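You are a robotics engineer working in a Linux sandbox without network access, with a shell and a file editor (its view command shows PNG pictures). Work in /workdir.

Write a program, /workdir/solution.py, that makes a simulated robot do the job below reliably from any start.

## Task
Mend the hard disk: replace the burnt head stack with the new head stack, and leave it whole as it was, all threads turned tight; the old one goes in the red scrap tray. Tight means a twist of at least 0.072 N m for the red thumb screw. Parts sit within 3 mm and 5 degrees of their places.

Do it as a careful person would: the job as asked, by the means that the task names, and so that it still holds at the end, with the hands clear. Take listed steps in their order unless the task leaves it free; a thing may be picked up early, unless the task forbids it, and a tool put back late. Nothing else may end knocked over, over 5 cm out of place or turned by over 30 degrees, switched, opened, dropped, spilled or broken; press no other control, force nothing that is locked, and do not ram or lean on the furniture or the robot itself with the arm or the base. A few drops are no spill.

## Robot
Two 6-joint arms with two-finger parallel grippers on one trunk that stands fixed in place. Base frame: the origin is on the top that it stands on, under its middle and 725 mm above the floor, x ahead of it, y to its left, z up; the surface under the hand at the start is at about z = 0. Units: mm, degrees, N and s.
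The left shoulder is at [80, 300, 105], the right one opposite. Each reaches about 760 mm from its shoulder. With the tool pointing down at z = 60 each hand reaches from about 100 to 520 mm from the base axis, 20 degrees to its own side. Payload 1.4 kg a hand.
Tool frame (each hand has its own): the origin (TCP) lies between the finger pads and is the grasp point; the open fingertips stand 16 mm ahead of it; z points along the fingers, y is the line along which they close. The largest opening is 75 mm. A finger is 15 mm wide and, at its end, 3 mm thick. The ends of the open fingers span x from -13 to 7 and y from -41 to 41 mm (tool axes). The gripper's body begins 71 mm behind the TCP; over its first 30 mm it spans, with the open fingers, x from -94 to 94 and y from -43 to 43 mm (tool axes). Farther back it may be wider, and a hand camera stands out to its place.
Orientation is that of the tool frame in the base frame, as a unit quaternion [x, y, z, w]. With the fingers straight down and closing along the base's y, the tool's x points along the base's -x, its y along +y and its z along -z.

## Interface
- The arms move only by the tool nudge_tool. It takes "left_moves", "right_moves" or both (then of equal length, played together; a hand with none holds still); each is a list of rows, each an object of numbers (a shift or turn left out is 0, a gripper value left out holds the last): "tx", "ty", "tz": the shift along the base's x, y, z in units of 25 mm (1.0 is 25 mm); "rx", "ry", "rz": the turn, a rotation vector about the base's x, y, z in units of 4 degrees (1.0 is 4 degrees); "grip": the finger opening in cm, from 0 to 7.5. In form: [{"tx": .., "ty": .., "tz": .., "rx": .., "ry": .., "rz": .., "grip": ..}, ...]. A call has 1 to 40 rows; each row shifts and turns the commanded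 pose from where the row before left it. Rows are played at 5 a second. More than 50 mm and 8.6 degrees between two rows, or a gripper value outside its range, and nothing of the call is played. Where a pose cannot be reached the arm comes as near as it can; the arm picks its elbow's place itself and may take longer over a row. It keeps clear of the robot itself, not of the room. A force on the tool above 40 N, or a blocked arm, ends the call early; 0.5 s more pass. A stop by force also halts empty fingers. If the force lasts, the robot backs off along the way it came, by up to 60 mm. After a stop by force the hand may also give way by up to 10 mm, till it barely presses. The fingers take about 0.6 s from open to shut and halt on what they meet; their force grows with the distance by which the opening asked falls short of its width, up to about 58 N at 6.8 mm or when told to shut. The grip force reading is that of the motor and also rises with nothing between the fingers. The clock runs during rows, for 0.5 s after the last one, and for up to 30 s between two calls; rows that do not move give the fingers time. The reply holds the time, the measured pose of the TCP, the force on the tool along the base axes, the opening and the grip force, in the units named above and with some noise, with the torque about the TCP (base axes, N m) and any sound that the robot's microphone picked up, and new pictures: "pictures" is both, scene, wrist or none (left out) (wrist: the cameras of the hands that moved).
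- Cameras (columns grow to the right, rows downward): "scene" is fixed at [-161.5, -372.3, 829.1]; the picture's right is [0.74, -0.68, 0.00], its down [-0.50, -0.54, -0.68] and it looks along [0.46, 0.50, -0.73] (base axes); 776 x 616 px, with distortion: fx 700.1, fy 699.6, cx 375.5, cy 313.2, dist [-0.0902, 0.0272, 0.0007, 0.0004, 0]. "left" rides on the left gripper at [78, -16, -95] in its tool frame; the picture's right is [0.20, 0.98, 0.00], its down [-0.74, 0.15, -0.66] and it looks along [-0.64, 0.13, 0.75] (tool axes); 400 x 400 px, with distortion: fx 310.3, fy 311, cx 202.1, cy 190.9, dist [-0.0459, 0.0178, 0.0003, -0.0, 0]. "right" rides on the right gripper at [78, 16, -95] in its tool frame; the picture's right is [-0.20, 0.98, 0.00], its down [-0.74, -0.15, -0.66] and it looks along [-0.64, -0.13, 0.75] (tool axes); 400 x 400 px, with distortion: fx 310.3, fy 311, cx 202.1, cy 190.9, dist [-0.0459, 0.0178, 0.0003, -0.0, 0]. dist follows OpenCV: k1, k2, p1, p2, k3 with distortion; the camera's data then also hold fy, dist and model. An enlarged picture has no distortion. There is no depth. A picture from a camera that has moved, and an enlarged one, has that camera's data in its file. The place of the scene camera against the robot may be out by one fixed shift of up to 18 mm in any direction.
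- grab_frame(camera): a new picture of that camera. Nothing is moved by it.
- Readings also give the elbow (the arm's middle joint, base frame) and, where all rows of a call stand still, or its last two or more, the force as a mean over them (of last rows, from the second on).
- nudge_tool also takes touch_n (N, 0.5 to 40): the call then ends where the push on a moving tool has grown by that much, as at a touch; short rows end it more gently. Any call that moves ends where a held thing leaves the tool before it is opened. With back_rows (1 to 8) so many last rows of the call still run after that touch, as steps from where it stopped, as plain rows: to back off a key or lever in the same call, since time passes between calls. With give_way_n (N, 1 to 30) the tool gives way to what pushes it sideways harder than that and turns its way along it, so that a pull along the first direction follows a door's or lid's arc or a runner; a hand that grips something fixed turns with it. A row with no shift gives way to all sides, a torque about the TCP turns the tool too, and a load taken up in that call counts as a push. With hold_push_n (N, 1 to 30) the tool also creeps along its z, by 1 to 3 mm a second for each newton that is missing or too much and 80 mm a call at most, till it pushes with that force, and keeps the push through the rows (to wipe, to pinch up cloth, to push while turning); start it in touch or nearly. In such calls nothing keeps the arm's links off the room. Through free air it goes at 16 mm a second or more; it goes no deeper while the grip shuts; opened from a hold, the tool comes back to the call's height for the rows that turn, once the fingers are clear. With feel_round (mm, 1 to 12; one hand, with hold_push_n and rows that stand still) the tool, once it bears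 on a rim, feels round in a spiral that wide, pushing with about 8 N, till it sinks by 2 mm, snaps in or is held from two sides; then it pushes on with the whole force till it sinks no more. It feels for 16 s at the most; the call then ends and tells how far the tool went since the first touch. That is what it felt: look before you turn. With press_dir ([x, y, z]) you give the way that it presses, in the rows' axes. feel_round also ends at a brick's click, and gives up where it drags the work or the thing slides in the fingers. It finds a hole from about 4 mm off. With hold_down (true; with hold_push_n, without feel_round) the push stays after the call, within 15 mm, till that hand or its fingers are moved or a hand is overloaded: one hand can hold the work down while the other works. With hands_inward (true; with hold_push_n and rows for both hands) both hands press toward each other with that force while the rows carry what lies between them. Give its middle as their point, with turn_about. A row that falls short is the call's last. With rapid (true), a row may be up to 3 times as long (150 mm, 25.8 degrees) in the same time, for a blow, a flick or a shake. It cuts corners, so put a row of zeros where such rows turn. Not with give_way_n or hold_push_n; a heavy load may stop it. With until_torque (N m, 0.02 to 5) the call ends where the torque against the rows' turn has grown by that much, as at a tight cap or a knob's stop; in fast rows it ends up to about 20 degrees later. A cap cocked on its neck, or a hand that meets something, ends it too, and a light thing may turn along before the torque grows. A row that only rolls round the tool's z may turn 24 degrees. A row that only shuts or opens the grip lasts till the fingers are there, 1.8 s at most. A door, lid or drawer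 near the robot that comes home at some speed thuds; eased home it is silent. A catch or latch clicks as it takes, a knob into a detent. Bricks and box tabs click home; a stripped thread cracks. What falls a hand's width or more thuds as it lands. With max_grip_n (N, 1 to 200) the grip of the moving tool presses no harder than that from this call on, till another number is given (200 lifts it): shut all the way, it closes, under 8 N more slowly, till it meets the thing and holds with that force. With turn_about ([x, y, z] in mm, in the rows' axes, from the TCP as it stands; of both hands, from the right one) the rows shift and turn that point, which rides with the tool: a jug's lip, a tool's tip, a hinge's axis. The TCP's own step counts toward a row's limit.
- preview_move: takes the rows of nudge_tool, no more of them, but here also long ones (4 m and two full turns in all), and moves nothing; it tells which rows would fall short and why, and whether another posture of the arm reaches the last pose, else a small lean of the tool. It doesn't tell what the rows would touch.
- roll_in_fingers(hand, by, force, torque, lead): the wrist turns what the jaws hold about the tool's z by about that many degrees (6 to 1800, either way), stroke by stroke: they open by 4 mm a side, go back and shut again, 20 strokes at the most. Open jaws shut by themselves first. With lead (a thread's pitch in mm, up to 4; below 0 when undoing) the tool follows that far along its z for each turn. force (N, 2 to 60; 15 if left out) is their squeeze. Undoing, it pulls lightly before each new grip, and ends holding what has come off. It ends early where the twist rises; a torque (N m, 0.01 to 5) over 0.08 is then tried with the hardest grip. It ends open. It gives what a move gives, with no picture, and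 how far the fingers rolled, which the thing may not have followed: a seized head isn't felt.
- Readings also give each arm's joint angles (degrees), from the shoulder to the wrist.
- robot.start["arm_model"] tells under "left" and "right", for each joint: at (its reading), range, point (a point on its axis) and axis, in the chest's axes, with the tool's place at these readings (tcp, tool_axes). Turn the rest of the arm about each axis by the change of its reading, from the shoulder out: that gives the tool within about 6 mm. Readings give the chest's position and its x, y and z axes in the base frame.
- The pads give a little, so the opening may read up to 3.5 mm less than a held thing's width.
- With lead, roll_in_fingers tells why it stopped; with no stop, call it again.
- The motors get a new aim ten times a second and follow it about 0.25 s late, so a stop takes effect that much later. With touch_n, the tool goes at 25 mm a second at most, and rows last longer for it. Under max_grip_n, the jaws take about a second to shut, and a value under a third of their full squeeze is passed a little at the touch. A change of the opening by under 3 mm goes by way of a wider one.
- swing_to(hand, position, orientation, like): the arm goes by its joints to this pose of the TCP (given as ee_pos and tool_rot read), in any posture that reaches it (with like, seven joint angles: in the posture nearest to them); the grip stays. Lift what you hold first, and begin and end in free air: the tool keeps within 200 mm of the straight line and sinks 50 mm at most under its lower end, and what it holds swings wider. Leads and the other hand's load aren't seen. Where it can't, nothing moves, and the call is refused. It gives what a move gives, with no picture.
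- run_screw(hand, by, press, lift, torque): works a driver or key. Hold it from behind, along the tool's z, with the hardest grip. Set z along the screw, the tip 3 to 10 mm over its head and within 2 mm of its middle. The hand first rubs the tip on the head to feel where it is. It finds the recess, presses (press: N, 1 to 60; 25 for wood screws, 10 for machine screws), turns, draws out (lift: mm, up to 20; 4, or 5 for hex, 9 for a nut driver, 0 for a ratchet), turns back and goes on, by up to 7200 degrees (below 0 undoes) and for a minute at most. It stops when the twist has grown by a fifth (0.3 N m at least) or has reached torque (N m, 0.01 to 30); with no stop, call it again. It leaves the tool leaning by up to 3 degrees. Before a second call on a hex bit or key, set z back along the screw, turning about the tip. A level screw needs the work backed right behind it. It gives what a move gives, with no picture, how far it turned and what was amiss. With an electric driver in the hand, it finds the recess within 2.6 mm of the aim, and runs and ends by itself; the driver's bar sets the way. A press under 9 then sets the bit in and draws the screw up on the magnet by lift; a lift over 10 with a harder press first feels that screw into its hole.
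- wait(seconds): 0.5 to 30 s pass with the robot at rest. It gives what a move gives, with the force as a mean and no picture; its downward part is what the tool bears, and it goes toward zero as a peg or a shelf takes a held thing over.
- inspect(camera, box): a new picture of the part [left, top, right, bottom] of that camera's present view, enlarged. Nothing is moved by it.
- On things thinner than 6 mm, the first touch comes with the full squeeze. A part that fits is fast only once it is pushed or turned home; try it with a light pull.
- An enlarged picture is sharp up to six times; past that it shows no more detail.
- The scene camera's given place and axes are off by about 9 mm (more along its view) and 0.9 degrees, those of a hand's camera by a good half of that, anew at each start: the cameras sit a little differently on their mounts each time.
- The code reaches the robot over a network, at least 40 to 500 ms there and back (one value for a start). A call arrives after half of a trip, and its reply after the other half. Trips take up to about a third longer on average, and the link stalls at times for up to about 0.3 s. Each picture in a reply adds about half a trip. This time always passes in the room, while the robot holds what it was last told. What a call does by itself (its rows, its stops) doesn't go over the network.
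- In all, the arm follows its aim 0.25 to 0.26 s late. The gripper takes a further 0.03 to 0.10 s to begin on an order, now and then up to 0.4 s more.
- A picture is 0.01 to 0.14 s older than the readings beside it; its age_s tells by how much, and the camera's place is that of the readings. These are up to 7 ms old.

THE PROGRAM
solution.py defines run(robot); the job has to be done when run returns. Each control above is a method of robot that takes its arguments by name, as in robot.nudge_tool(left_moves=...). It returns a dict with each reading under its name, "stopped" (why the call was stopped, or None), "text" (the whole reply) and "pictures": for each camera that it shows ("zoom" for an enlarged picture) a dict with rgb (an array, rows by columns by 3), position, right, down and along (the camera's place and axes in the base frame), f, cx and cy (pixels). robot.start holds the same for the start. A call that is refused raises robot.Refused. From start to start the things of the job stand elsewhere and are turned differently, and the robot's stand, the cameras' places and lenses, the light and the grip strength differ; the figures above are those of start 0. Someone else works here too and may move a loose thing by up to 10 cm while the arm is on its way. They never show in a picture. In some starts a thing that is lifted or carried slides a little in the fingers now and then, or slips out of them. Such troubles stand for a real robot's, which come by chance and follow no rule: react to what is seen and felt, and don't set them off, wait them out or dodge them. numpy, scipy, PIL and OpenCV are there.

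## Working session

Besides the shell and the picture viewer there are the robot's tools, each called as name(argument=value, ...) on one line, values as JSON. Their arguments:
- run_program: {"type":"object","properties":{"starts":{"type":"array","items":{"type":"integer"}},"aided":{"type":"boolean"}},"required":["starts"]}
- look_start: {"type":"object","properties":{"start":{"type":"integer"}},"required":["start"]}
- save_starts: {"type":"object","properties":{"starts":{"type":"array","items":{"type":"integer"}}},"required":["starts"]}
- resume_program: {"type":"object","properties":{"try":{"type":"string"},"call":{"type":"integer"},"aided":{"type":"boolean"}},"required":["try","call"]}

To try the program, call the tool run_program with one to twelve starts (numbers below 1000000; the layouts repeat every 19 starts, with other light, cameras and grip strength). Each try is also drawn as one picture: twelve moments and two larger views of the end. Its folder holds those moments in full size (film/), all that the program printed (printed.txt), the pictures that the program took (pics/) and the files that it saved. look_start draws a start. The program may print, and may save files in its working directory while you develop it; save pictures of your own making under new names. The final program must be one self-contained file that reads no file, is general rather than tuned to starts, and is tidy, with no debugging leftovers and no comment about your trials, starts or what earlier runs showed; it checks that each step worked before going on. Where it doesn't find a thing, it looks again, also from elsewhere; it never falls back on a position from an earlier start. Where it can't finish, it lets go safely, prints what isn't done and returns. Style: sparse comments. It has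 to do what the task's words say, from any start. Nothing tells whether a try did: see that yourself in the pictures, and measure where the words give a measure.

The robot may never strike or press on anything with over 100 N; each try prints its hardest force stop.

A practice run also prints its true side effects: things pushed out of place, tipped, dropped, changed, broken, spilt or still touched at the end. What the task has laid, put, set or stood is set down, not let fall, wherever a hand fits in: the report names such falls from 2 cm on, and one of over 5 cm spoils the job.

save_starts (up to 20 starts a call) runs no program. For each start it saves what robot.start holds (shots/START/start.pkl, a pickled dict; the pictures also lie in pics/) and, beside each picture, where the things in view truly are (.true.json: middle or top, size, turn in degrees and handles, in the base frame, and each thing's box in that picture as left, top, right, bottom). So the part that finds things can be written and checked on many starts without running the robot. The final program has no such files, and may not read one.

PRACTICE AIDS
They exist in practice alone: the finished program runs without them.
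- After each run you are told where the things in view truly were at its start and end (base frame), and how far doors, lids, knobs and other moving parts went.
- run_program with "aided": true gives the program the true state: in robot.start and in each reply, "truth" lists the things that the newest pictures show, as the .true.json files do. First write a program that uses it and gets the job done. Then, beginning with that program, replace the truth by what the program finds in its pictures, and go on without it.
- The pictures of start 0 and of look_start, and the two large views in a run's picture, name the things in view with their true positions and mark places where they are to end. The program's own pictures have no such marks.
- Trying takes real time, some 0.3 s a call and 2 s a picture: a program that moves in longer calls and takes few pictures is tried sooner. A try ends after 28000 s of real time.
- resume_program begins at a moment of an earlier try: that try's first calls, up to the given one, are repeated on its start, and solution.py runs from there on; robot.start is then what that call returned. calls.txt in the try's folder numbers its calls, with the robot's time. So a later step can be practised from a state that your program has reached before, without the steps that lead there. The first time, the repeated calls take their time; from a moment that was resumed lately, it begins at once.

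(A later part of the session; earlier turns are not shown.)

View /workdir/v/a.jpg

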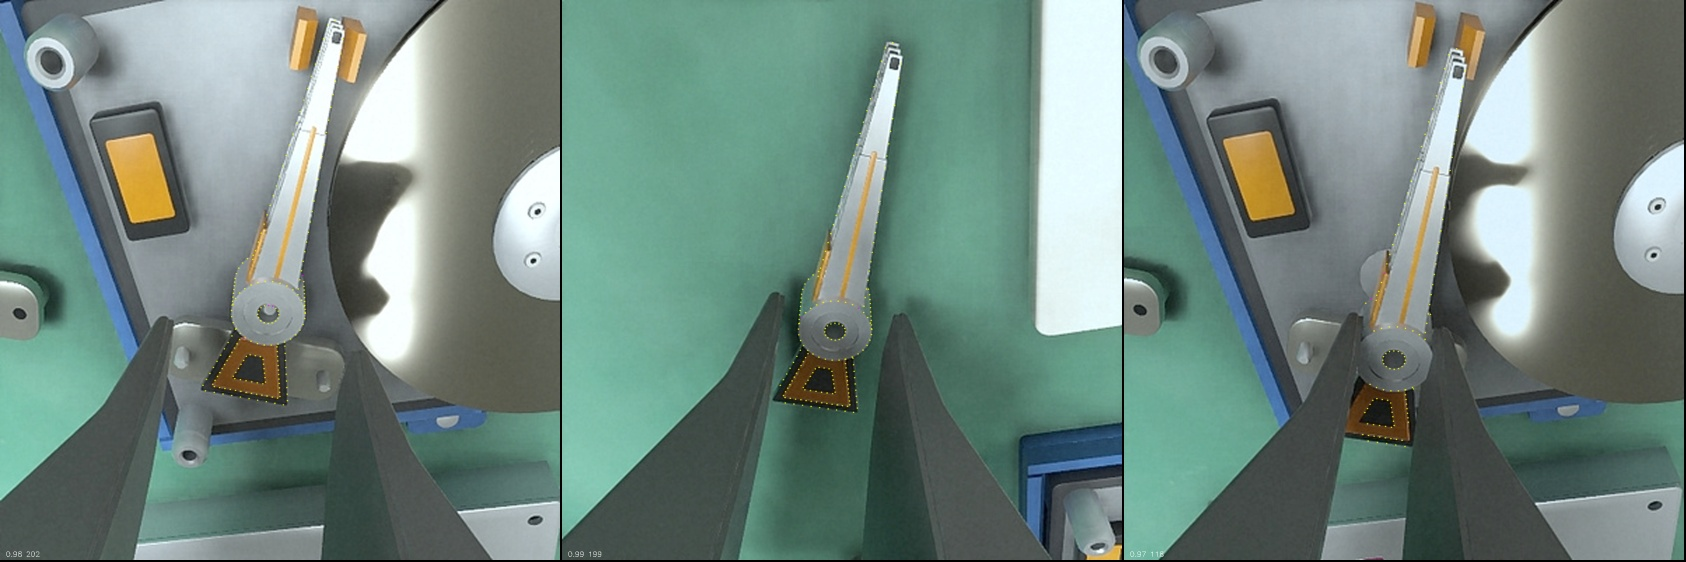

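```bash
cd /workdir && wc -l src/*.py dev.py && cat build.sh ed.py lg.sh && cat src/a_geom.py src/b_vision.py
```

```text
  112 src/a_geom.py
  269 src/b_vision.py
  122 src/c_models.py
  313 src/d_arm.py
  272 src/e_hand.py
  515 src/f_job.py
   66 dev.py
 1669 total
#!/bin/bash
# usage: build.sh [exp/x.py ...]   (dev build);  build.sh final
cd /workdir
if [ "$1" = final ]; then cat src/[a-z]_*.py | grep -v '# dev$' > solution.py; else cat src/[a-z]_*.py dev.py "$@" > solution.py; fi
python3 -m py_compile solution.py
def sub(f,*pairs):
    p='/workdir/src/'+f if not f.startswith('/') else f
    import glob;p=glob.glob(p+'*')[0];s=open(p).read()
    for a,b in zip(pairs[::2],pairs[1::2]):
        if isinstance(a,tuple):
            i=s.index(a[0]);j=s.index(a[1],i+1) if a[1] else len(s);s=s[:i]+b+s[j:]
        else:
            assert s.count(a)==1,(s.count(a),a);s=s.replace(a,b)
    open(p,'w').write(s)
#!/bin/bash
# lg.sh RUN.START FROM TO [extra exclude regex]
d=$(printf '/workdir/runs/%03d_start%s' ${1%.*} ${1#*.})
awk -v a=$2 -v b=$3 '/^STEP/{k=$2} k>=a && k<=b' $d/log.txt | grep -Ev "${4:-settle|stroke}" | sed -E 's/\[ +/[/g; s/ +/ /g; s/ \]/]/g; s/measure left/meas/; s/sight left/sight/; s/ head stack//' | cut -c1-170
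import contextlib
import copy
import functools

import cv2
import numpy as np
from scipy.spatial import ConvexHull
from scipy.spatial.transform import Rotation

cv2.setNumThreads(1)

# ---------------------------------------------------------------- geometry (mm, degrees)

UP = np.array([0.0, 0.0, 1.0])
DOWN = np.diag([-1.0, 1.0, -1.0])
norm = np.linalg.norm


def unit(v):
    v = np.asarray(v, float)
    return v / (norm(v, axis=-1, keepdims=True) + 1e-12)


def rotm(v):
    return cv2.Rodrigues(np.radians(np.asarray(v, float)))[0]


def rotv(R):
    return Rotation.from_matrix(R[:3, :3]).as_rotvec(degrees=True)


def rotz(angle):
    return rotm([0, 0, angle])


def pose(p=(0, 0, 0), R=np.eye(3)):
    T = np.eye(4)
    T[:3, :3], T[:3, 3] = R, p
    return T


def flat_pose(x, y, z, yaw=0.0):
    return pose([x, y, z], rotz(yaw))


def inv(T):
    return pose(-T[:3, :3].T @ T[:3, 3], T[:3, :3].T)


def apply(T, X):
    return np.asarray(X, float) @ T[:3, :3].T + T[:3, 3]


def shifted(T, d):
    return pose(T[:3, 3] + d, T[:3, :3])


def twist_pose(x):
    return pose(x[:3], rotm(x[3:]))


def pose_twist(T):
    return np.r_[T[:3, 3], rotv(T)]


def adjoint(T):
    """Takes a small twist in the frame T to the frame in which T is given."""
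    R = T[:3, :3]
    return np.block([[R, np.radians(np.cross(T[:3, 3], R.T).T)], [np.zeros((3, 3)), R]])


def wrap(angle, period=360.0):
    return (angle + period / 2) % period - period / 2


def bearing(v):
    return np.degrees(np.arctan2(v[1], v[0]))


def heading(angle):
    return rotz(angle)[:, 0]


def yaw_of(T):
    return bearing(T[:2, 0])


def tilt_of(T):
    return np.degrees(np.arccos(np.clip(T[2, 2], -1, 1)))


def spread(*sigmas):
    return np.diag(np.square(np.array(sigmas, float)))


def circle(r, x=0.0, y=0.0, n=32):
    a = np.arange(n) * 2 * np.pi / n
    return np.c_[np.cos(a), np.sin(a)] * r / np.cos(np.pi / n) + [x, y]


def rect(x0, x1, y0, y1, r=0.0):
    corners = np.array([[x1 - r, y1 - r], [x0 + r, y1 - r], [x0 + r, y0 + r], [x1 - r, y0 + r]], float)
    if not r:
        return corners
    a = np.radians(np.arange(4)[:, None] * 90 + np.linspace(0, 90, 5))
    return (corners[:, None] + r * np.stack([np.cos(a), np.sin(a)], -1)).reshape(-1, 2)


def wedge(x0, half0, x1, half1):
    return np.array([[x0, -half0], [x1, -half1], [x1, half1], [x0, half0]], float)


# ---------------------------------------------------------------- fitting shapes to pictures

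# What grows across an edge toward its inside; a minus sign means that it falls.
RED, GREEN, BLUE, LIGHT, ANY = 1, 2, 3, 4, 5


class Picture:
    """An undistorted picture with its colour features, scaled so that 1 is a clear step."""

    def __init__(self, shot):
        self.rgb = np.ascontiguousarray(shot["rgb"]).astype(np.uint8)
        self.f, self.centre = shot["f"], np.array([shot["cx"], shot["cy"]]) - 0.5
        axes = np.array([shot["right"], shot["down"], shot["along"]]).T
        self.given = pose(shot["position"], Rotation.from_matrix(axes).as_matrix())
        self.size = np.array(self.rgb.shape[1::-1])
        self.blockers = []
        self.smooth = cv2.GaussianBlur(self.rgb.astype(np.float32), (0, 0), 0.8)
        r, g, b = cv2.split(self.smooth)
        total = r + g + b + 24
        light = np.log(total) / 0.25
        self.features = np.stack([(r - g) / total / 0.1, (g - np.maximum(r, b)) / total / 0.05,
                                  (b - g) / total / 0.1, light, light])

    def project(self, P):
        return P[..., :2] / np.maximum(P[..., 2:], 1) * self.f + self.centre

    def rays(self, uv):
        d = (np.asarray(uv, float) - self.centre) / self.f
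        return np.concatenate([d, np.ones_like(d[..., :1])], -1)

    def holds(self, uv, margin=0):
        return ((uv >= margin) & (uv <= self.size - 1 - margin)).all(-1)

    def feature(self, kind, uv):
        u = np.clip(np.rint(uv[..., 0]).astype(np.int32), 0, self.size[0] - 1)
        v = np.clip(np.rint(uv[..., 1]).astype(np.int32), 0, self.size[1] - 1)
        return self.features[abs(kind) - 1, v, u]

    def contrast(self, kind, uv, reach):
        step = self.feature(kind, uv - reach) - self.feature(kind, uv + reach)
        return np.clip(np.where(kind == ANY, abs(step), np.sign(kind) * step), -0.3, 1)


def hull_planes(points, grow=0.0):
    planes = np.unique(ConvexHull(points).equations.round(4), axis=0)
    planes[:, 3] -= grow
    return planes


def hidden(X, eye, solids):
    """Which points have a convex solid between them and the eye."""
    out = np.zeros(len(X), bool)
    for planes in solids:
        start = X @ planes[:, :3].T + planes[:, 3]
        slope = planes[:, :3] @ eye + planes[:, 3] - start
        t = -start / np.where(abs(slope) < 1e-9, 1e-9, slope)
        out |= np.where(slope < 0, t, 0).max(1).clip(0) < np.where(slope < 0, 1, t).min(1).clip(None, 1)
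    return out


class Shape:
    """A thing built of upright convex prisms, kept as points along their edges."""

    def __init__(self):
        self.rows = np.zeros((0, 15))
        self.solids, self.corners, self.names = [], [], []

    def prism(self, name, outline, z0, z1, rim=0, crease=0, step=2.5, foot=None, side=None, top=None):
        """rim, foot and side tell the outline's kind of edge there, crease that of the top's near edges."""
        foot, side = (rim if k is None else k for k in (foot, side))
        part, rows = len(self.names), []
        low = np.c_[outline, np.full(len(outline), z0)]
        high = np.c_[outline if top is None else top, np.full(len(outline), z1)]
        rise = unit(high - low) if z1 > z0 else np.tile(UP, (len(low), 1))
        out = unit(np.cross(np.roll(low, -1, 0) - low, rise))
        loops = [(high, UP, out, rim, crease), (low, -UP, out, foot, 0)] if z1 > z0 else [(high, UP, 0.02 * out - UP, rim, 0)]
        for loop, cap, sides, kind, inner in loops:
            for p, d, n in zip(loop, np.roll(loop, -1, 0) - loop, sides):
                count = max(1, round(norm(d) / step))
                rows += [[*(p + (k + 0.5) / count * d), *unit(d), *cap, *n, kind, inner, part] for k in range(count)]
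        count = round((z1 - z0) / step * 1.5)
        for i, (p, d) in enumerate(zip(low, high - low)):
            rows += [[*(p + (k + 0.5) / count * d), *rise[i], *out[i - 1], *out[i], side, 0, part] for k in range(count)]
        rows = np.array(rows)
        self.rows = np.vstack([self.rows, rows[(rows[:, 12:14] != 0).any(1)]])
        self.names.append(name)
        if z1 > z0:
            every = max(1, len(low) // 16)
            self.corners.append(np.vstack([low[::every], high[::every]]))
            self.solids.append(hull_planes(self.corners[-1], -0.12))
        return self

    def plus(self, other, T=np.eye(4), edges=True):
        both, rows = Shape(), other.rows.copy() if edges else other.rows[:0].copy()
        rows[:, :12] = (rows[:, :12].reshape(-1, 3) @ T[:3, :3].T).reshape(-1, 12)
        rows[:, :3] += T[:3, 3]
        rows[:, 14] += len(self.names)
        both.rows, both.names = np.vstack([self.rows, rows]), self.names + other.names
        both.solids = self.solids + other.solids_at(T)
        both.corners = self.corners + [apply(T, c) for c in other.corners]
        return both

    def only(self, *names):
        some = Shape().plus(self)
        some.rows = some.rows[[self.names[int(part)] in names for part in some.rows[:, 14]]]
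        return some

    @property
    def middle(self):
        return (self.rows[:, :3].min(0) + self.rows[:, :3].max(0)) / 2

    @property
    def radius(self):
        return norm(self.rows[:, :3] - self.middle, axis=1).max()

    def distance(self, X):
        """A lower bound of each point's distance from the shape."""
        return np.min([(X @ planes[:, :3].T + planes[:, 3]).max(-1) for planes in self.solids], 0)

    def solids_at(self, T):
        return [planes @ inv(T) for planes in self.solids]

    def edges(self, pic, T, anywhere=False):
        """The edge points in view: row, pixel, outward normal, kind, pixel shift for a twist."""
        eye, rows = inv(T)[:3, 3], self.rows
        sight = unit(eye - rows[:, :3])
        first, second = (sight * rows[:, 6:9]).sum(1), (sight * rows[:, 9:12]).sum(1)
        both = (first > 0) & (second > 0)
        kind = np.where(both, rows[:, 13], np.where((first > 0) | (second > 0), rows[:, 12], 0)).astype(int)
        P = apply(T, rows[:, :3])
        keep = np.flatnonzero((kind != 0) & (P[:, 2] > 20))
        if not anywhere:
            keep = keep[pic.holds(pic.project(P[keep]), 4)]
            keep = keep[~hidden(P[keep], np.zeros(3), pic.blockers)]
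        keep = keep[~hidden(rows[keep, :3], eye, self.solids)]
        rows, P, R = rows[keep], P[keep], T[:3, :3]
        flow = np.zeros((len(P), 2, 3))
        flow[:, 0, 0] = flow[:, 1, 1] = 1
        flow[:, :, 2] = -P[:, :2] / P[:, 2:]
        flow = (flow * (pic.f / P[:, 2, None, None])) @ R
        facing = np.where(first[keep, None] > 0, rows[:, 6:9], rows[:, 9:12])
        other = rows[:, 6:9] + rows[:, 9:12] - facing
        outward = other - facing * (other * facing).sum(1, keepdims=True)
        normal = unit(np.einsum("nij,nj->ni", flow, rows[:, 3:6])[:, ::-1] * [1, -1])
        normal *= np.sign(np.einsum("ni,nij,nj->n", normal, flow, outward))[:, None]
        flow = np.concatenate([flow, np.radians(np.cross(rows[:, None, :3], flow))], 2)
        return keep, pic.project(P), normal, kind[keep], flow


def find_edges(pic, uv, normal, kind, reach):
    """Offset along each normal of the best edge of its kind, and how clear that edge is."""
    s = np.arange(-reach - 2, reach + 3, dtype=np.float32)
    line = (uv[:, None] + normal[:, None] * s[:, None]).astype(np.float32)
    aside = (normal[:, None, ::-1] * [1.5, -1.5]).astype(np.float32)
    colour = sum(cv2.remap(pic.smooth, line + k * aside, None, cv2.INTER_LINEAR,
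                           borderMode=cv2.BORDER_REPLICATE) for k in (-1, 0, 1)) / 3
    slope = norm(colour[:, 2:] - colour[:, :-2], axis=2)
    low, mid, high = slope[:, :-2], slope[:, 1:-1], slope[:, 2:]
    sharp = mid / (norm(colour[:, 2:-2], axis=2) + 30)
    fits = pic.contrast(kind[:, None], line[:, 2:-2], normal[:, None] * 2.5).clip(0)
    score = np.where(kind[:, None] == ANY, 1, fits) * sharp / (sharp + 0.08) * ((mid >= low) & (mid > high))
    i = np.arange(len(uv))
    k = (score * (1 - 0.4 * (s[2:-2] / reach) ** 2)).argmax(1)
    bend = np.maximum(2 * mid[i, k] - low[i, k] - high[i, k], 1e-6)
    return s[2:-2][k] + np.clip((high[i, k] - low[i, k]) / bend / 2, -0.5, 0.5), score[i, k]


def search(pic, shape, T, cov, tries=1200):
    """Coarse random search for the pose whose outline stands out best."""
    _, uv, normal, kind, flow = shape.edges(pic, T)
    rng = np.random.default_rng(0)
    if len(uv) < 8:
        return T
    pick = rng.permutation(len(uv))[:160]
    uv, normal, flow = (a[pick].astype(np.float32) for a in (uv, normal, flow))
    best, root = np.zeros((1, 6)), np.linalg.cholesky(cov + 1e-9 * np.eye(6))
    blur = np.median(norm(flow @ root, axis=(1, 2)))
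    while blur > 1.5:
        x = best[rng.integers(len(best), size=tries)] + rng.normal(size=(tries, 6)) @ root.T
        x[:len(best)] = best
        at = uv + (x.astype(np.float32) @ flow.reshape(-1, 6).T).reshape(tries, -1, 2)
        reach = rng.uniform(2, 2.5 + blur / 3, (len(uv), 1)).astype(np.float32)
        score = (pic.contrast(kind[pick], at, normal * reach) * pic.holds(at)).mean(1)
        best = x[np.argsort(-score)[:10]]
        root, blur, tries = root * 0.55, blur * 0.55, max(400, tries * 2 // 3)
    return T @ twist_pose(best[0])


def plan_view(pic, camera, grid, blur):
    """The picture's features at a grid of points, and which of them it shows."""
    P = apply(inv(camera), grid)
    uv, sigma = pic.project(P).astype(np.float32), blur * pic.f / max(np.median(P[..., 2]), 100)
    maps = [cv2.remap(cv2.GaussianBlur(f, (0, 0), sigma), uv, None, cv2.INTER_LINEAR, borderMode=cv2.BORDER_REPLICATE)
            for f in pic.features]
    return maps, pic.holds(uv)


def sweep(pic, camera, shape, centre, half, rest=np.eye(4), count=3):
    """The places within a square where the shape's outline stands out best, each with its score."""
    cell, middle = max(0.8, shape.radius / 28), apply(rest, shape.middle)
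    origin, n, pad = np.r_[centre[:2], middle[2]], int(half / cell), 45
    steps = np.arange(-n - pad, n + pad + 1) * cell
    maps, shown = plan_view(pic, camera, origin + np.stack(np.meshgrid(steps, steps, 0, indexing="ij"), -1)[:, :, 0], 0.4 * cell)

    @functools.cache
    def response(kind, way):
        dx, dy, _ = 1.2 * heading(22.5 * way)
        inner, outer = (cv2.warpAffine(maps[abs(kind) - 1], np.array([[1, 0, k * dy], [0, 1, k * dx]]), shown.shape,
                                       borderMode=cv2.BORDER_REPLICATE) for k in (1, -1))
        step = abs(inner - outer) if kind == ANY else (inner - outer) * (1 if kind > 0 else -1)
        return step.clip(-0.3, 1) * shown

    def cells(uv):
        rays = pic.rays(uv) @ camera[:3, :3].T
        return (camera[:3, 3] - origin + rays * (origin[2] - camera[2, 3]) / rays[:, 2:])[:, :2] / cell

    def placed(i, j, yaw):
        return flat_pose(*(origin[:2] + np.array([i, j]) * cell), middle[2], yaw) @ pose(-middle) @ rest

    yaws, size, found = np.arange(0, 360, 5), 2 * n + 1, []
    scores = np.zeros((len(yaws), size, size), np.float32)
    for score, yaw in zip(scores, yaws):
        _, uv, normal, kind, _ = shape.edges(pic, inv(camera) @ placed(0, 0, yaw), anywhere=True)
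        at = cells(uv)
        ways = np.rint(bearing((cells(uv + normal[:, ::-1] * [-1, 1]) - at).T) / 22.5 + 4).astype(int) % 16
        at = (np.rint(at).astype(int) + pad).clip(0, 2 * pad)
        some = range(0, len(uv), max(1, len(uv) // 120))
        for k in some:
            score += response(int(kind[k]), int(ways[k]))[at[k, 0]:, at[k, 1]:][:size, :size]
        score /= max(len(some), 1)
    best = scores.max(0)
    for _ in range(count):
        i, j = np.unravel_index(best.argmax(), best.shape)
        found.append((best[i, j], placed(i - n, j - n, yaws[scores[:, i, j].argmax()])))
        best[max(0, i - 8):i + 9, max(0, j - 8):j + 9] = -1
    return found


class Fit:
    """The pose of a shape in a camera's frame, from pictures taken at one place."""

    def __init__(self, pics, shape, T, cov, coarse=True, tries=1200):
        guess, prior = T, np.linalg.inv(cov + 1e-9 * np.eye(6))
        if coarse:
            T = search(pics[0], shape, T, cov, tries)
        self.shape, self.info, self.share, self.count, self.matches = shape, np.zeros((6, 6)), 0.0, 0, []
        for reach in (7, 4, 3):
            self.matches = []
            for pic in pics:
                keep, uv, normal, kind, flow = shape.edges(pic, T)
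                if len(keep):
                    offset, score = find_edges(pic, uv, normal, kind, reach)
                    self.matches.append((keep, offset, score, np.einsum("ni,nij->nj", normal, flow), uv, normal, pic))
            if not self.matches:
                break
            keep, offset, score, J = (np.concatenate([m[i] for m in self.matches]) for i in range(4))
            x, away = np.zeros(6), pose_twist(inv(guess) @ T)
            for width in np.geomspace(reach, max(0.6, reach / 6), 6):
                miss = offset - J @ x
                weight = np.where(score > 0.15, score, 0) / (1 + (miss / width) ** 2) ** 2
                self.info = (J.T * weight) @ J
                x = np.linalg.solve(self.info + prior, (J.T * weight) @ offset - prior @ away)
            T = T @ twist_pose(x)
            good = (score > 0.2) & (abs(offset - J @ x) < 1.5)
            self.share, self.count = good.mean(), good.sum()
        self.T, self.cov = T, np.linalg.inv(self.info + prior)
        self.quality = self.share * min(1, self.count / 35)
```

```bash
cd /workdir && cat src/c_models.py src/d_arm.py
```

```text
# ---------------------------------------------------------------- the shapes of the things

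TIP = 15.8
PAD = np.array([0, 0, 10.0])  # the point between the fingers that takes a thing's grip point
POSTS = [(-66, 43.5), (66, -43.5), (-66, -43.5), (66, 43.5)]
HOLDER_HOLES = [-48, -16, 16, 48]
COVER_SEAT = flat_pose(0, 0, 13.5)
STACK_SEAT = flat_pose(-40, -8, 15, 69)
MAGNET_SEAT = STACK_SEAT @ flat_pose(-20, 0, 3)
SCREW_HOME, THREAD, PITCH = 23.0, 3.05, 0.5


def fingers(opening, kind):
    shape = Shape()
    for k in (-1, 1):
        end = rect(-5.8, 5.8, *sorted(k * (opening / 2 + np.array([0, 2.9]))))
        knee = rect(-29.1, 5.8, *sorted(k * (opening / 2 + np.array([0.5, 7.7]))))
        shape.prism("finger", knee, -11, TIP, kind, step=1, foot=0, top=end)
    return shape


def hand_hulls(opening):
    hulls = [[[x, y, z] for z in (-68, -100) for x in (-94, 20) for y in (-44, 44)]]
    for k in (-1, 1):
        rings = [[[x, k * (opening / 2 + y), z] for x in xs for y in (0, thick)]
                 for xs, thick, z in (((-5.8, 5.8), 2.9, TIP), ((-29.1, 5.8), 7.7, -11), ((-82, 7), 34, -71))]
        hulls += [rings[0] + rings[1], rings[1] + rings[2]]
    return np.array(hulls, float)


def finger_points(opening):
    hulls = hand_hulls(opening)[1::2]
    return np.vstack([hulls[:, :4] + s * (hulls[:, 4:] - hulls[:, :4]) for s in np.linspace(0, 1.6, 12)]).reshape(-1, 3)


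def cradle():
    shape = Shape().prism("cradle", rect(-78.9, 78.9, -56.15, 56.15), 0, 11.1, BLUE, step=4)
    shape.prism("tab", rect(-11, 11, -69, 69), 0, 3)
    for y in (-63.4, 63.4):
        shape.prism("bolt", circle(2.95, 0, y, 12), 3.8, 3.8, LIGHT)
    return shape


def cover():
    shape = Shape().prism("cover", rect(-73.3, 73.3, -50.6, 50.6), -0.3, 17.3, -GREEN, step=4, foot=LIGHT, side=0)
    shape.prism("label", rect(-62.06, -24.56, -33.06, 33.06), 17.3, 17.3, LIGHT)
    shape.prism("stripe", rect(-24.56, -18.06, -33.06, 33.06), 17.3, 17.3, RED)
    for x, y in POSTS:
        shape.prism("hole", circle(2.4, x, y, 12), 17.4, 17.4, -LIGHT)
    shape.prism("knob", circle(9), 19.1, 34.4, GREEN, foot=0)
    return shape.prism("flange", circle(12.95), 17.3, 19.1, GREEN)


def body():
    shape = Shape().prism("rim", rect(-73.3, 73.3, -50.6, 50.6), 5, 13.2)
    for x, y in POSTS:
        shape.prism("post", circle(4.5, x, y), 14, 25.5, side=ANY).prism("post", circle(3.66, x, y, 16), 28.5, 28.5, ANY)
        shape.prism("post", circle(1.76, x, y, 12), 28.5, 28.5, -LIGHT)
    shape.prism("floor", rect(-69.45, 69.45, -47, 47), 13.9, 13.9, LIGHT, step=4)
    shape.prism("socket", rect(-66.3, -53.7, 8.2, 31.8, 1), 13.9, 19.2, -LIGHT)
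    shape.prism("socket", rect(-64.55, -55.45, 11.9, 28.1), 19.2, 19.2, -BLUE, step=1.5)
    shape.prism("platter", circle(47.5, 21, 0, 96), 18, 23.8, ANY, ANY, step=4, foot=0, side=0)
    shape.prism("spindle", circle(16, 21), 25.2, 25.2, ANY)
    bay = Shape().prism("washer", circle(6.97), -0.07, -0.07, ANY)
    bay.prism("pivot", circle(2.05, n=24), 0, 9, side=ANY, step=1.5).prism("pivot", circle(1.27, n=12), 10.84, 10.84, ANY)
    bay.prism("yoke", rect(-27.9, -12.1, -20.9, 20.9, 4.75), -1, 2.67, ANY, foot=0, side=0)
    for k in (-1, 1):
        bay.prism("ramp", rect(45.1, 52, 4 * k - 1.45, 4 * k + 1.45), -1.1, 11.1, -BLUE, step=1.5)
        bay.prism("pin", circle(1.57, -20, 16.6 * k, 24), 3, 6.5, side=ANY, step=1)
    return shape.plus(bay, STACK_SEAT)


def stack(wire):
    """The origin is the foot of its bore, and x points to the heads."""
    shape = Shape().prism("hub", circle(7.45), 0, 12.8, ANY, ANY)
    shape.prism("bore", circle(2.15, n=16), 12.8, 12.8, -LIGHT)
    shape.prism("arms", wedge(5, 4.86, 52, 0.88), 2.2, 10.85, ANY, side=0, step=2)
    shape.prism("coil", wedge(-26.55, 10.05, -6, 4.57), 7, 7.7, ANY, side=0, step=2)
    shape.prism("wire", wedge(-24.8, 8, -10, 3.9), 7.7, 7.7, wire, step=1.3)
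    return shape.prism("wire", wedge(-21.3, 3.9, -14, 1.74), 7.7, 7.7, -wire, step=1.3)


def magnet():
    shape = Shape().prism("plate", rect(-7.85, 7.85, -20.8, 20.8, 4.75), 6.08, 10.36, ANY, step=1.5)
    for y in (-16.55, 16.55):
        shape.prism("dot", circle(1.44, 0, y, 16), 10.6, 10.6, -LIGHT)
        shape.prism("boss", circle(3.88, 0, y, 24), -0.1, 6.08, foot=ANY, side=ANY, step=1.5)
    return shape


def screw():
    """The origin is its tip."""
    shape = Shape().prism("head", circle(7.32, n=64), 11.35, 21, RED, ANY, side=0, top=circle(7.12, n=64))
    shape.prism("head", circle(7.12, n=64), 21, 21.6, RED, ANY, foot=0, side=0, top=circle(6.46, n=64))
    shape.prism("collar", circle(4.8), 8, 11.35, foot=RED)
    return shape.prism("shaft", circle(1.5), 0.35, 8, foot=ANY, side=ANY, step=0.8)


def holder():
    shape = Shape().prism("bar", rect(-64, 64, -13, 13, 3), 0, 11.8, LIGHT, LIGHT, step=3, foot=0, side=0)
    for x in HOLDER_HOLES:
        shape.prism("hole", circle(2.1, x, 0, 16), 12, 12, -LIGHT)
    return shape


def stand():
    shape = Shape().prism("plate", rect(-70, 70, -25, 25, 4), 0, 6, LIGHT, LIGHT, step=3, foot=0, side=0)
    for x in (-40, 40):
        shape.prism("collar", circle(6.5, x, n=12), 6, 12).prism("peg", circle(2, x, n=8), 12, 23)
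    return shape


def tray():
    return Shape().prism("tray", rect(-64, 64, -49, 49, 5), 0, 24, RED, step=3, side=0, top=rect(-65, 65, -50, 50, 5))


# The robot's own posts as x, y, radius and height, with the room that the arms leave round them.
TRUNK = np.array([[0, 0, 44, 2000], [0, 0, 70, 110], [60, 300, 98, 190], [60, -300, 98, 190]], float)
HAND_POINTS = np.vstack([finger_points(50)[:64], [[x, y, -85] for x in np.linspace(-94, 10, 5) for y in (-43, 0, 43)],
                         [[x, y, -90] for x in (50, 88) for y in (-20, 20)]])


# ---------------------------------------------------------------- arms

JOINTS = [0, 1, 3, 4, 5, 6]
SHOULDER, ROLL, FINE = 1, 5, [1, 3, 4, 5]
FRICTION = np.array([0.55, 1.3, 0.95, 0.75, 0.85, 0.8])  # degrees by which a joint trails its aim
LAG = np.array([0, 0, 0, 0.45, 0.45, 0.45])  # rows by which the wrist trails the big joints
PACE = np.array([5, 4, 6, 8, 8, 16])  # degrees a row
TRAVEL = 84.0
STIFFNESS = np.radians([80, 80, 80, 10, 10, 10]) * 1000  # N mm per degree


class Failure(Exception):
    pass


def require(condition, trouble):
    if not condition:
        raise Failure(trouble)


def eased(rows):
    """Shares of a way, one a row, with a gentle start and end."""
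    count = int(rows) + 1
    return np.r_[[0.4][:count - 1], np.arange(1, count), count - 0.3, count] / count


class Kinematics:
    """The arm's chain, with a Kalman filter on how the true tool pose differs from the readings."""

    OFFSET, SAG, SLACK, BASE, TIP, LOCAL = (slice(6 * i, 6 * i + 6) for i in range(6))
    LOCAL_COV = spread(0.5, 0.5, 0.5, 0.15, 0.15, 0.15)

    def __init__(self, model, chest):
        self.q0 = np.array(model["at"])[JOINTS]
        self.points = apply(chest, np.array(model["point"])[JOINTS])
        self.axes = unit(np.array(model["axis"])[JOINTS]) @ chest[:3, :3].T
        self.low, self.high = np.array(model["range"])[JOINTS].T
        self.home = chest @ pose(model["tcp"], Rotation.from_matrix(np.array(model["tool_axes"]).T).as_matrix())
        self.x = np.r_[np.zeros(6), 0, 0.2, 0, 0.8, 0.6, 0, -0.12, -0.04, 0, -0.05, -0.05, -0.05, np.zeros(18)]
        self.cov = spread(1, 1, 1, 2, 2, 3, 0, 0.3, 0.4, 1, 1, 0, *[0.04] * 6,
                          10, 10, 4, 1, 1, 1.5, 1, 1, 1, 0.4, 0.4, 0.4, *np.sqrt(np.diag(self.LOCAL_COV)))
        self.slack = np.zeros(6)

    def chain(self, q):
        T, points, axes = np.eye(4), [], []
        for p, a, turn in zip(self.points, self.axes, q - self.q0):
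            points.append(T[:3, :3] @ p + T[:3, 3])
            axes.append(T[:3, :3] @ a)
            R = rotm(a * turn)
            T = T @ pose(p - R @ p, R)
        return T @ self.home, np.array(points), np.array(axes)

    def read(self, q):
        """The pose as the robot reads it, and its change for a degree of each joint."""
        T, points, axes = self.chain(q)
        return T, np.vstack([np.radians(np.cross(axes, T[:3, 3] - points)).T, axes.T])

    def errors(self, q):
        T, J = self.read(q)
        load = -(np.degrees(J[2]) + np.cross(J[3:].T, T[:3, :3] @ [-40, 0, -110])[:, 2]) / 100
        return self.x[self.OFFSET] + self.x[self.SAG] * load + self.x[self.SLACK] * self.slack, load

    def true(self, q):
        T, J = self.read(q + self.errors(q)[0])
        return twist_pose(self.x[self.BASE]) @ T @ twist_pose(self.x[self.TIP] + self.x[self.LOCAL]), J

    def solve(self, goal, q, chain=None):
        for _ in range(30):
            T, J = (chain or self.true)(q)
            miss = np.r_[goal[:3, 3] - T[:3, 3], rotv(goal @ inv(T))]
            step = np.linalg.lstsq(J, miss, rcond=1e-4)[0]
            q = q + step * min(1, 25 / (abs(step).max() + 1e-9))
            if abs(miss).max() < 0.1:
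                return q
        return None

    def allows(self, q, margin=2.0):
        return q is not None and (q > self.low + margin).all() and (q < self.high - margin).all()

    def travel(self, dq):
        self.slack = np.clip(self.slack + np.sign(dq) * (abs(dq) - 0.03).clip(0) / 0.12, -1, 1)
        keep = np.exp(-norm(dq) / 40)
        self.x[self.LOCAL] *= keep
        self.cov[self.LOCAL] *= keep
        self.cov[:, self.LOCAL] *= keep
        self.cov[self.LOCAL, self.LOCAL] += (1 - keep ** 2) * self.LOCAL_COV

    def sensitivity(self, q):
        """The tool's twist, in its own frame, for each of the filter's numbers."""
        T, J = self.true(q)
        J = np.vstack([T[:3, :3].T @ J[:3], T[:3, :3].T @ J[3:]])
        return np.hstack([J, J * self.errors(q)[1], J * self.slack, adjoint(inv(T)), np.eye(6), np.eye(6)])

    def learn(self, q, seen, place, noise):
        """A thing known to be at `place` was seen at `seen` in the tool's frame."""
        before = self.x.copy()
        self.cov[self.LOCAL, self.LOCAL] += 0.1 * self.LOCAL_COV
        for _ in range(3):
            H = adjoint(inv(seen)) @ self.sensitivity(q)
            miss = pose_twist(inv(self.true(q)[0] @ seen) @ place)
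            gain = self.cov @ H.T @ np.linalg.inv(H @ self.cov @ H.T + noise)
            self.x = before + gain @ (miss + H @ (self.x - before))
        self.cov = self.cov - gain @ H @ self.cov
        self.cov = (self.cov + self.cov.T) / 2


class Arm:
    """Steers one arm by its joints, aiming past each joint's friction."""

    def __init__(self, robot, side):
        start = robot.start
        self.robot, self.side = robot, side
        self.kin = Kinematics(start["arm_model"][side], pose(start["chest position"], np.array(start["chest axes"]).T))
        self.q, self.aim = self.kin.q0.copy(), self.kin.q0.copy()
        self.lead = np.array([-FRICTION, FRICTION])
        self.take(start)
        self.foot = self.kin.points[0]
        self.outward = np.eye(6)[0] * np.sign(self.foot[1] * self.kin.axes[0, 2])

    @property
    def tool(self):
        return self.kin.true(self.q)[0]

    def take(self, reply, via=()):
        self.reply, self.opening = reply, reply[self.side + "_opening"]
        q = np.array(reply[self.side + "_joint angles"])[JOINTS]
        T, J = self.kin.read(q)
        J = J[:3]
        q += J.T @ np.linalg.solve(J @ J.T + 9 * np.eye(3), reply[self.side + "_ee_pos"] - T[:3, 3])
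        for step in np.diff([self.q, *via, q], axis=0):
            self.kin.travel(step)
        self.q = q

    def play(self, aims, via=(), **options):
        """Each aim is a set of joint angles, or a number for the fingers' opening."""
        rows, aim, last = [], self.aim, self.kin.read(self.aim)[0]
        for item in aims:
            if np.ndim(item) == 0:
                rows.append({"grip": float(item) / 10})
                continue
            aim, T = item, self.kin.read(item)[0]
            step = np.r_[(T[:3, 3] - last[:3, 3]) / 25, rotv(T @ inv(last)) / 4]
            length = max(norm(step[:3]) / 1.95, norm(step[3:]) / 2.1)
            if length > 1:
                options["rapid"] = True
            parts = int(length / 3) + 1
            rows += [dict(zip(("tx", "ty", "tz", "rx", "ry", "rz"), (step / parts).round(6).tolist()))] * parts
            last = T
        try:
            self.take(self.robot.nudge_tool(**{self.side + "_moves": rows}, **options), via)
        except self.robot.Refused as refusal:
            raise Failure(f"a move was refused: {refusal}")
        self.aim = aim
        if self.reply["stopped"] or "out of reach" in self.reply["text"]:
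            reason, self.aim = self.reply["stopped"] or "the arm fell short", self.q
            self.restate_aim()
            raise Failure(reason)

    def restate_aim(self):
        """Rows are relative and may be cut short, so this gives the robot the aim as a whole pose."""
        T = self.kin.read(self.aim)[0]
        try:
            self.take(self.robot.swing_to(hand=self.side, position=T[:3, 3].tolist(), like=np.insert(self.aim, 2, 0).tolist(),
                                          orientation=Rotation.from_matrix(T[:3, :3]).as_quat().tolist()))
        except self.robot.Refused as refusal:
            print(f"The {self.side} arm could not be given its pose anew: {refusal}")

    def leads(self, q):
        lead = self.lead.copy()
        lead[:, SHOULDER] *= norm((self.kin.read(q)[0][:3, 3] - self.foot)[:2]) / 320
        return lead

    def leading(self, path, q, lean):
        """Aims that pull the joints along a path, and the pull that is left at its end."""
        aims = []
        for step, to in zip(np.diff([q, *path], axis=0), path):
            lean = np.where(abs(step) > 0.02, np.where(step > 0, *self.leads(to)[::-1]), lean)
            aims.append(to + lean + LAG * step)
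        return aims, lean

    def follow(self, path, adapt=0.25):
        """Runs through joint angles, one set a row, and leaves each joint at rest within its friction."""
        start, end = self.q, path[-1]
        aims, lean = self.leading(path, start, self.aim - start)
        aims += [end + lean] * 2 + [end + self.leads(end).mean(0)]
        for i in range(0, len(aims), 36):
            self.play(aims[i:i + 36], path[:-2][i:i + 34])
        moved = np.flatnonzero(abs(end - [start, *path][-3:][0]) > 0.02)
        way = (lean[moved] > 0).astype(int)
        self.lead[way, moved] += adapt * (end - self.q)[moved].clip(-0.4, 0.4)
        self.lead = np.sign(self.lead) * abs(self.lead).clip(0.35 * FRICTION, 1.8 * FRICTION)

    def trace(self, poses, q=None):
        path = [self.q if q is None else q]
        for T in poses:
            path.append(self.kin.solve(T, path[-1]))
            if not self.kin.allows(path[-1], 0):
                raise Failure("a pose is out of reach")
        return path[1:]

    def line(self, goal, speed=12.0):
        start = self.tool
        shift, spin = goal[:3, 3] - start[:3, 3], rotv(goal @ inv(start))
        shares = eased(max(norm(shift) / speed, norm(spin) / 12))
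        return self.trace([pose(start[:3, 3] + s * shift, rotm(s * spin) @ start[:3, :3]) for s in shares])

    def move(self, goal, speed=12.0, adapt=0.25):
        self.follow(self.line(goal, speed), adapt)

    def near_trunk(self, q, posts=TRUNK):
        T, joints, _ = self.kin.chain(q)
        forearm = np.linspace(joints[2], joints[3], 10)
        points = np.vstack([apply(T, HAND_POINTS), forearm - 25 * unit(forearm * [1, 1, 0])])[:, None]
        return ((norm(points[..., :2] - posts[:, :2], axis=2) < posts[:, 2]) & (points[..., 2] < posts[:, 3])).any()

    def posture(self, goal, margin=3.0):
        """The joint angles for a pose, or None."""
        turn = np.sign(self.kin.axes[[0, ROLL], 2])
        out = bearing(goal[:3, 3] - self.foot)
        roll = wrap(bearing(-goal[:3, 0]) - out)
        if abs(roll) > 140 or norm(apply(goal, [-44, 0, -240])[:2] - self.foot[:2]) > 540:
            return None
        q = self.kin.solve(goal, np.array([turn[0] * out, 20, 95, 65, 90, turn[1] * roll]))
        return q if self.kin.allows(q, margin) and not self.near_trunk(q) else None

    def reaches(self, goal, above=25):
        return all(self.posture(shifted(goal, UP * z), 7) is not None for z in (above, 0))

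    def cleared(self, q, height):
        """Those joint angles, raised to that height and swung off the trunk."""
        for _ in range(3):
            T, J = self.kin.true(q)
            q = q + np.eye(6)[SHOULDER] * max(0, height - T[2, 3]) / J[2, SHOULDER]
        while self.near_trunk(q, TRUNK[:2]):
            q = q + self.outward
        return q

    def travel(self, goal, height=TRAVEL):
        """Up, over by the joints no lower than that height, and down. The goal is a pose or joint angles."""
        end = goal if goal.ndim == 1 else self.posture(goal)
        if end is None:
            raise Failure("a pose is out of reach")
        stops, path = [self.q, self.cleared(self.q, height), self.cleared(end, height), end], []
        for i, (a, b) in enumerate(zip(stops, stops[1:])):
            if i == 1 or abs(b - a).max() > 0.02:
                leg = [a + s * (b - a) for s in eased((abs(b - a) / PACE).max())]
                path += [self.cleared(q, height) for q in leg] if i == 1 else leg
        self.follow(path)

    def go(self, goal, height=TRAVEL):
        """Straight if it is near, else over the top."""
        way = pose_twist(inv(self.tool) @ goal)
        if norm((goal - self.tool)[:2, 3]) < 20 and norm(way[3:]) < 25:
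            self.move(goal, 8)
        else:
            self.travel(goal, height)

    def rise(self, by, speed=4.0):
        self.move(shifted(self.tool, UP * by), speed, 0)

    def park(self):
        rest = self.kin.q0 + 70 * self.outward
        if abs(rest - self.q).max() > 5:
            self.travel(rest, 100)
            self.restate_aim()

    def hover(self, goal, by):
        """Goes that far above the goal, to where the shoulder alone leads down to it."""
        self.move(self.kin.true(self.cleared(self.trace([goal])[0], goal[2, 3] + by))[0], 6)

    def fine_step(self, goal, point):
        """The turn of shoulder and wrist alone that takes a point of the tool and its heading to the goal."""
        T, J = self.kin.true(self.q)
        lever = T[:3, :3] @ point
        J = np.vstack([J[:3] + np.radians(np.cross(J[3:].T, lever)).T, J[5]])
        step = np.zeros(6)
        step[FINE] = np.linalg.solve(J[:, FINE], [*(apply(goal, point) - apply(T, point)), rotv(goal @ inv(T))[2]])
        return step, J

    def settle(self, goal, point, within, turn=2.0, height=None):
        """Trims the wrist till the shoulder alone would bring the point home; with `height`, does that too."""
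        for _ in range(7):
            step, J = self.fine_step(goal, point)
            off = abs(step) * norm(J[:3], axis=0) > [0, height or np.inf, 0, within, within, np.inf]
            off[ROLL] = abs(step[ROLL]) > turn
            if not off[ROLL]:
                step[FINE[:3]] += np.linalg.solve(J[:3, FINE[:3]], J[:3, ROLL] * step[ROLL])
                off[3:5] = abs(step[3:5]) * norm(J[:3, 3:5], axis=0) > within
            log("   settle", step * norm(J[:3], axis=0), step[ROLL])  # dev
            if not off.any():
                break
            self.follow([self.q + step * off], 0.6)

    def dip(self, by, point):
        """Lowers a point of the tool by the shoulder alone, which leaves the other joints as they were trimmed."""
        J = self.fine_step(self.tool, point)[1]
        self.follow([self.q - np.eye(6)[SHOULDER] * s * by / J[2, SHOULDER] for s in eased(max(2, abs(by) / 2))], 0)

    def strain(self, force, point):
        """How far each aim must lie past its joint for a point of the tool to bear on a thing with that force."""
        T, J = self.kin.true(self.q)
        return (np.degrees(J[:3].T) + np.cross(J[3:].T, T[:3, :3] @ point)) @ force / STIFFNESS

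    def ease_to(self, aim, rows=5):
        self.play([self.aim + s * (aim - self.aim) for s in eased(rows)])

    def heard(self, sound):
        return any(line.startswith("heard") and sound in line for line in self.reply["text"].splitlines())

    def grip(self, width, force=None):
        self.play([width], **({} if force is None else {"max_grip_n": force}))
```

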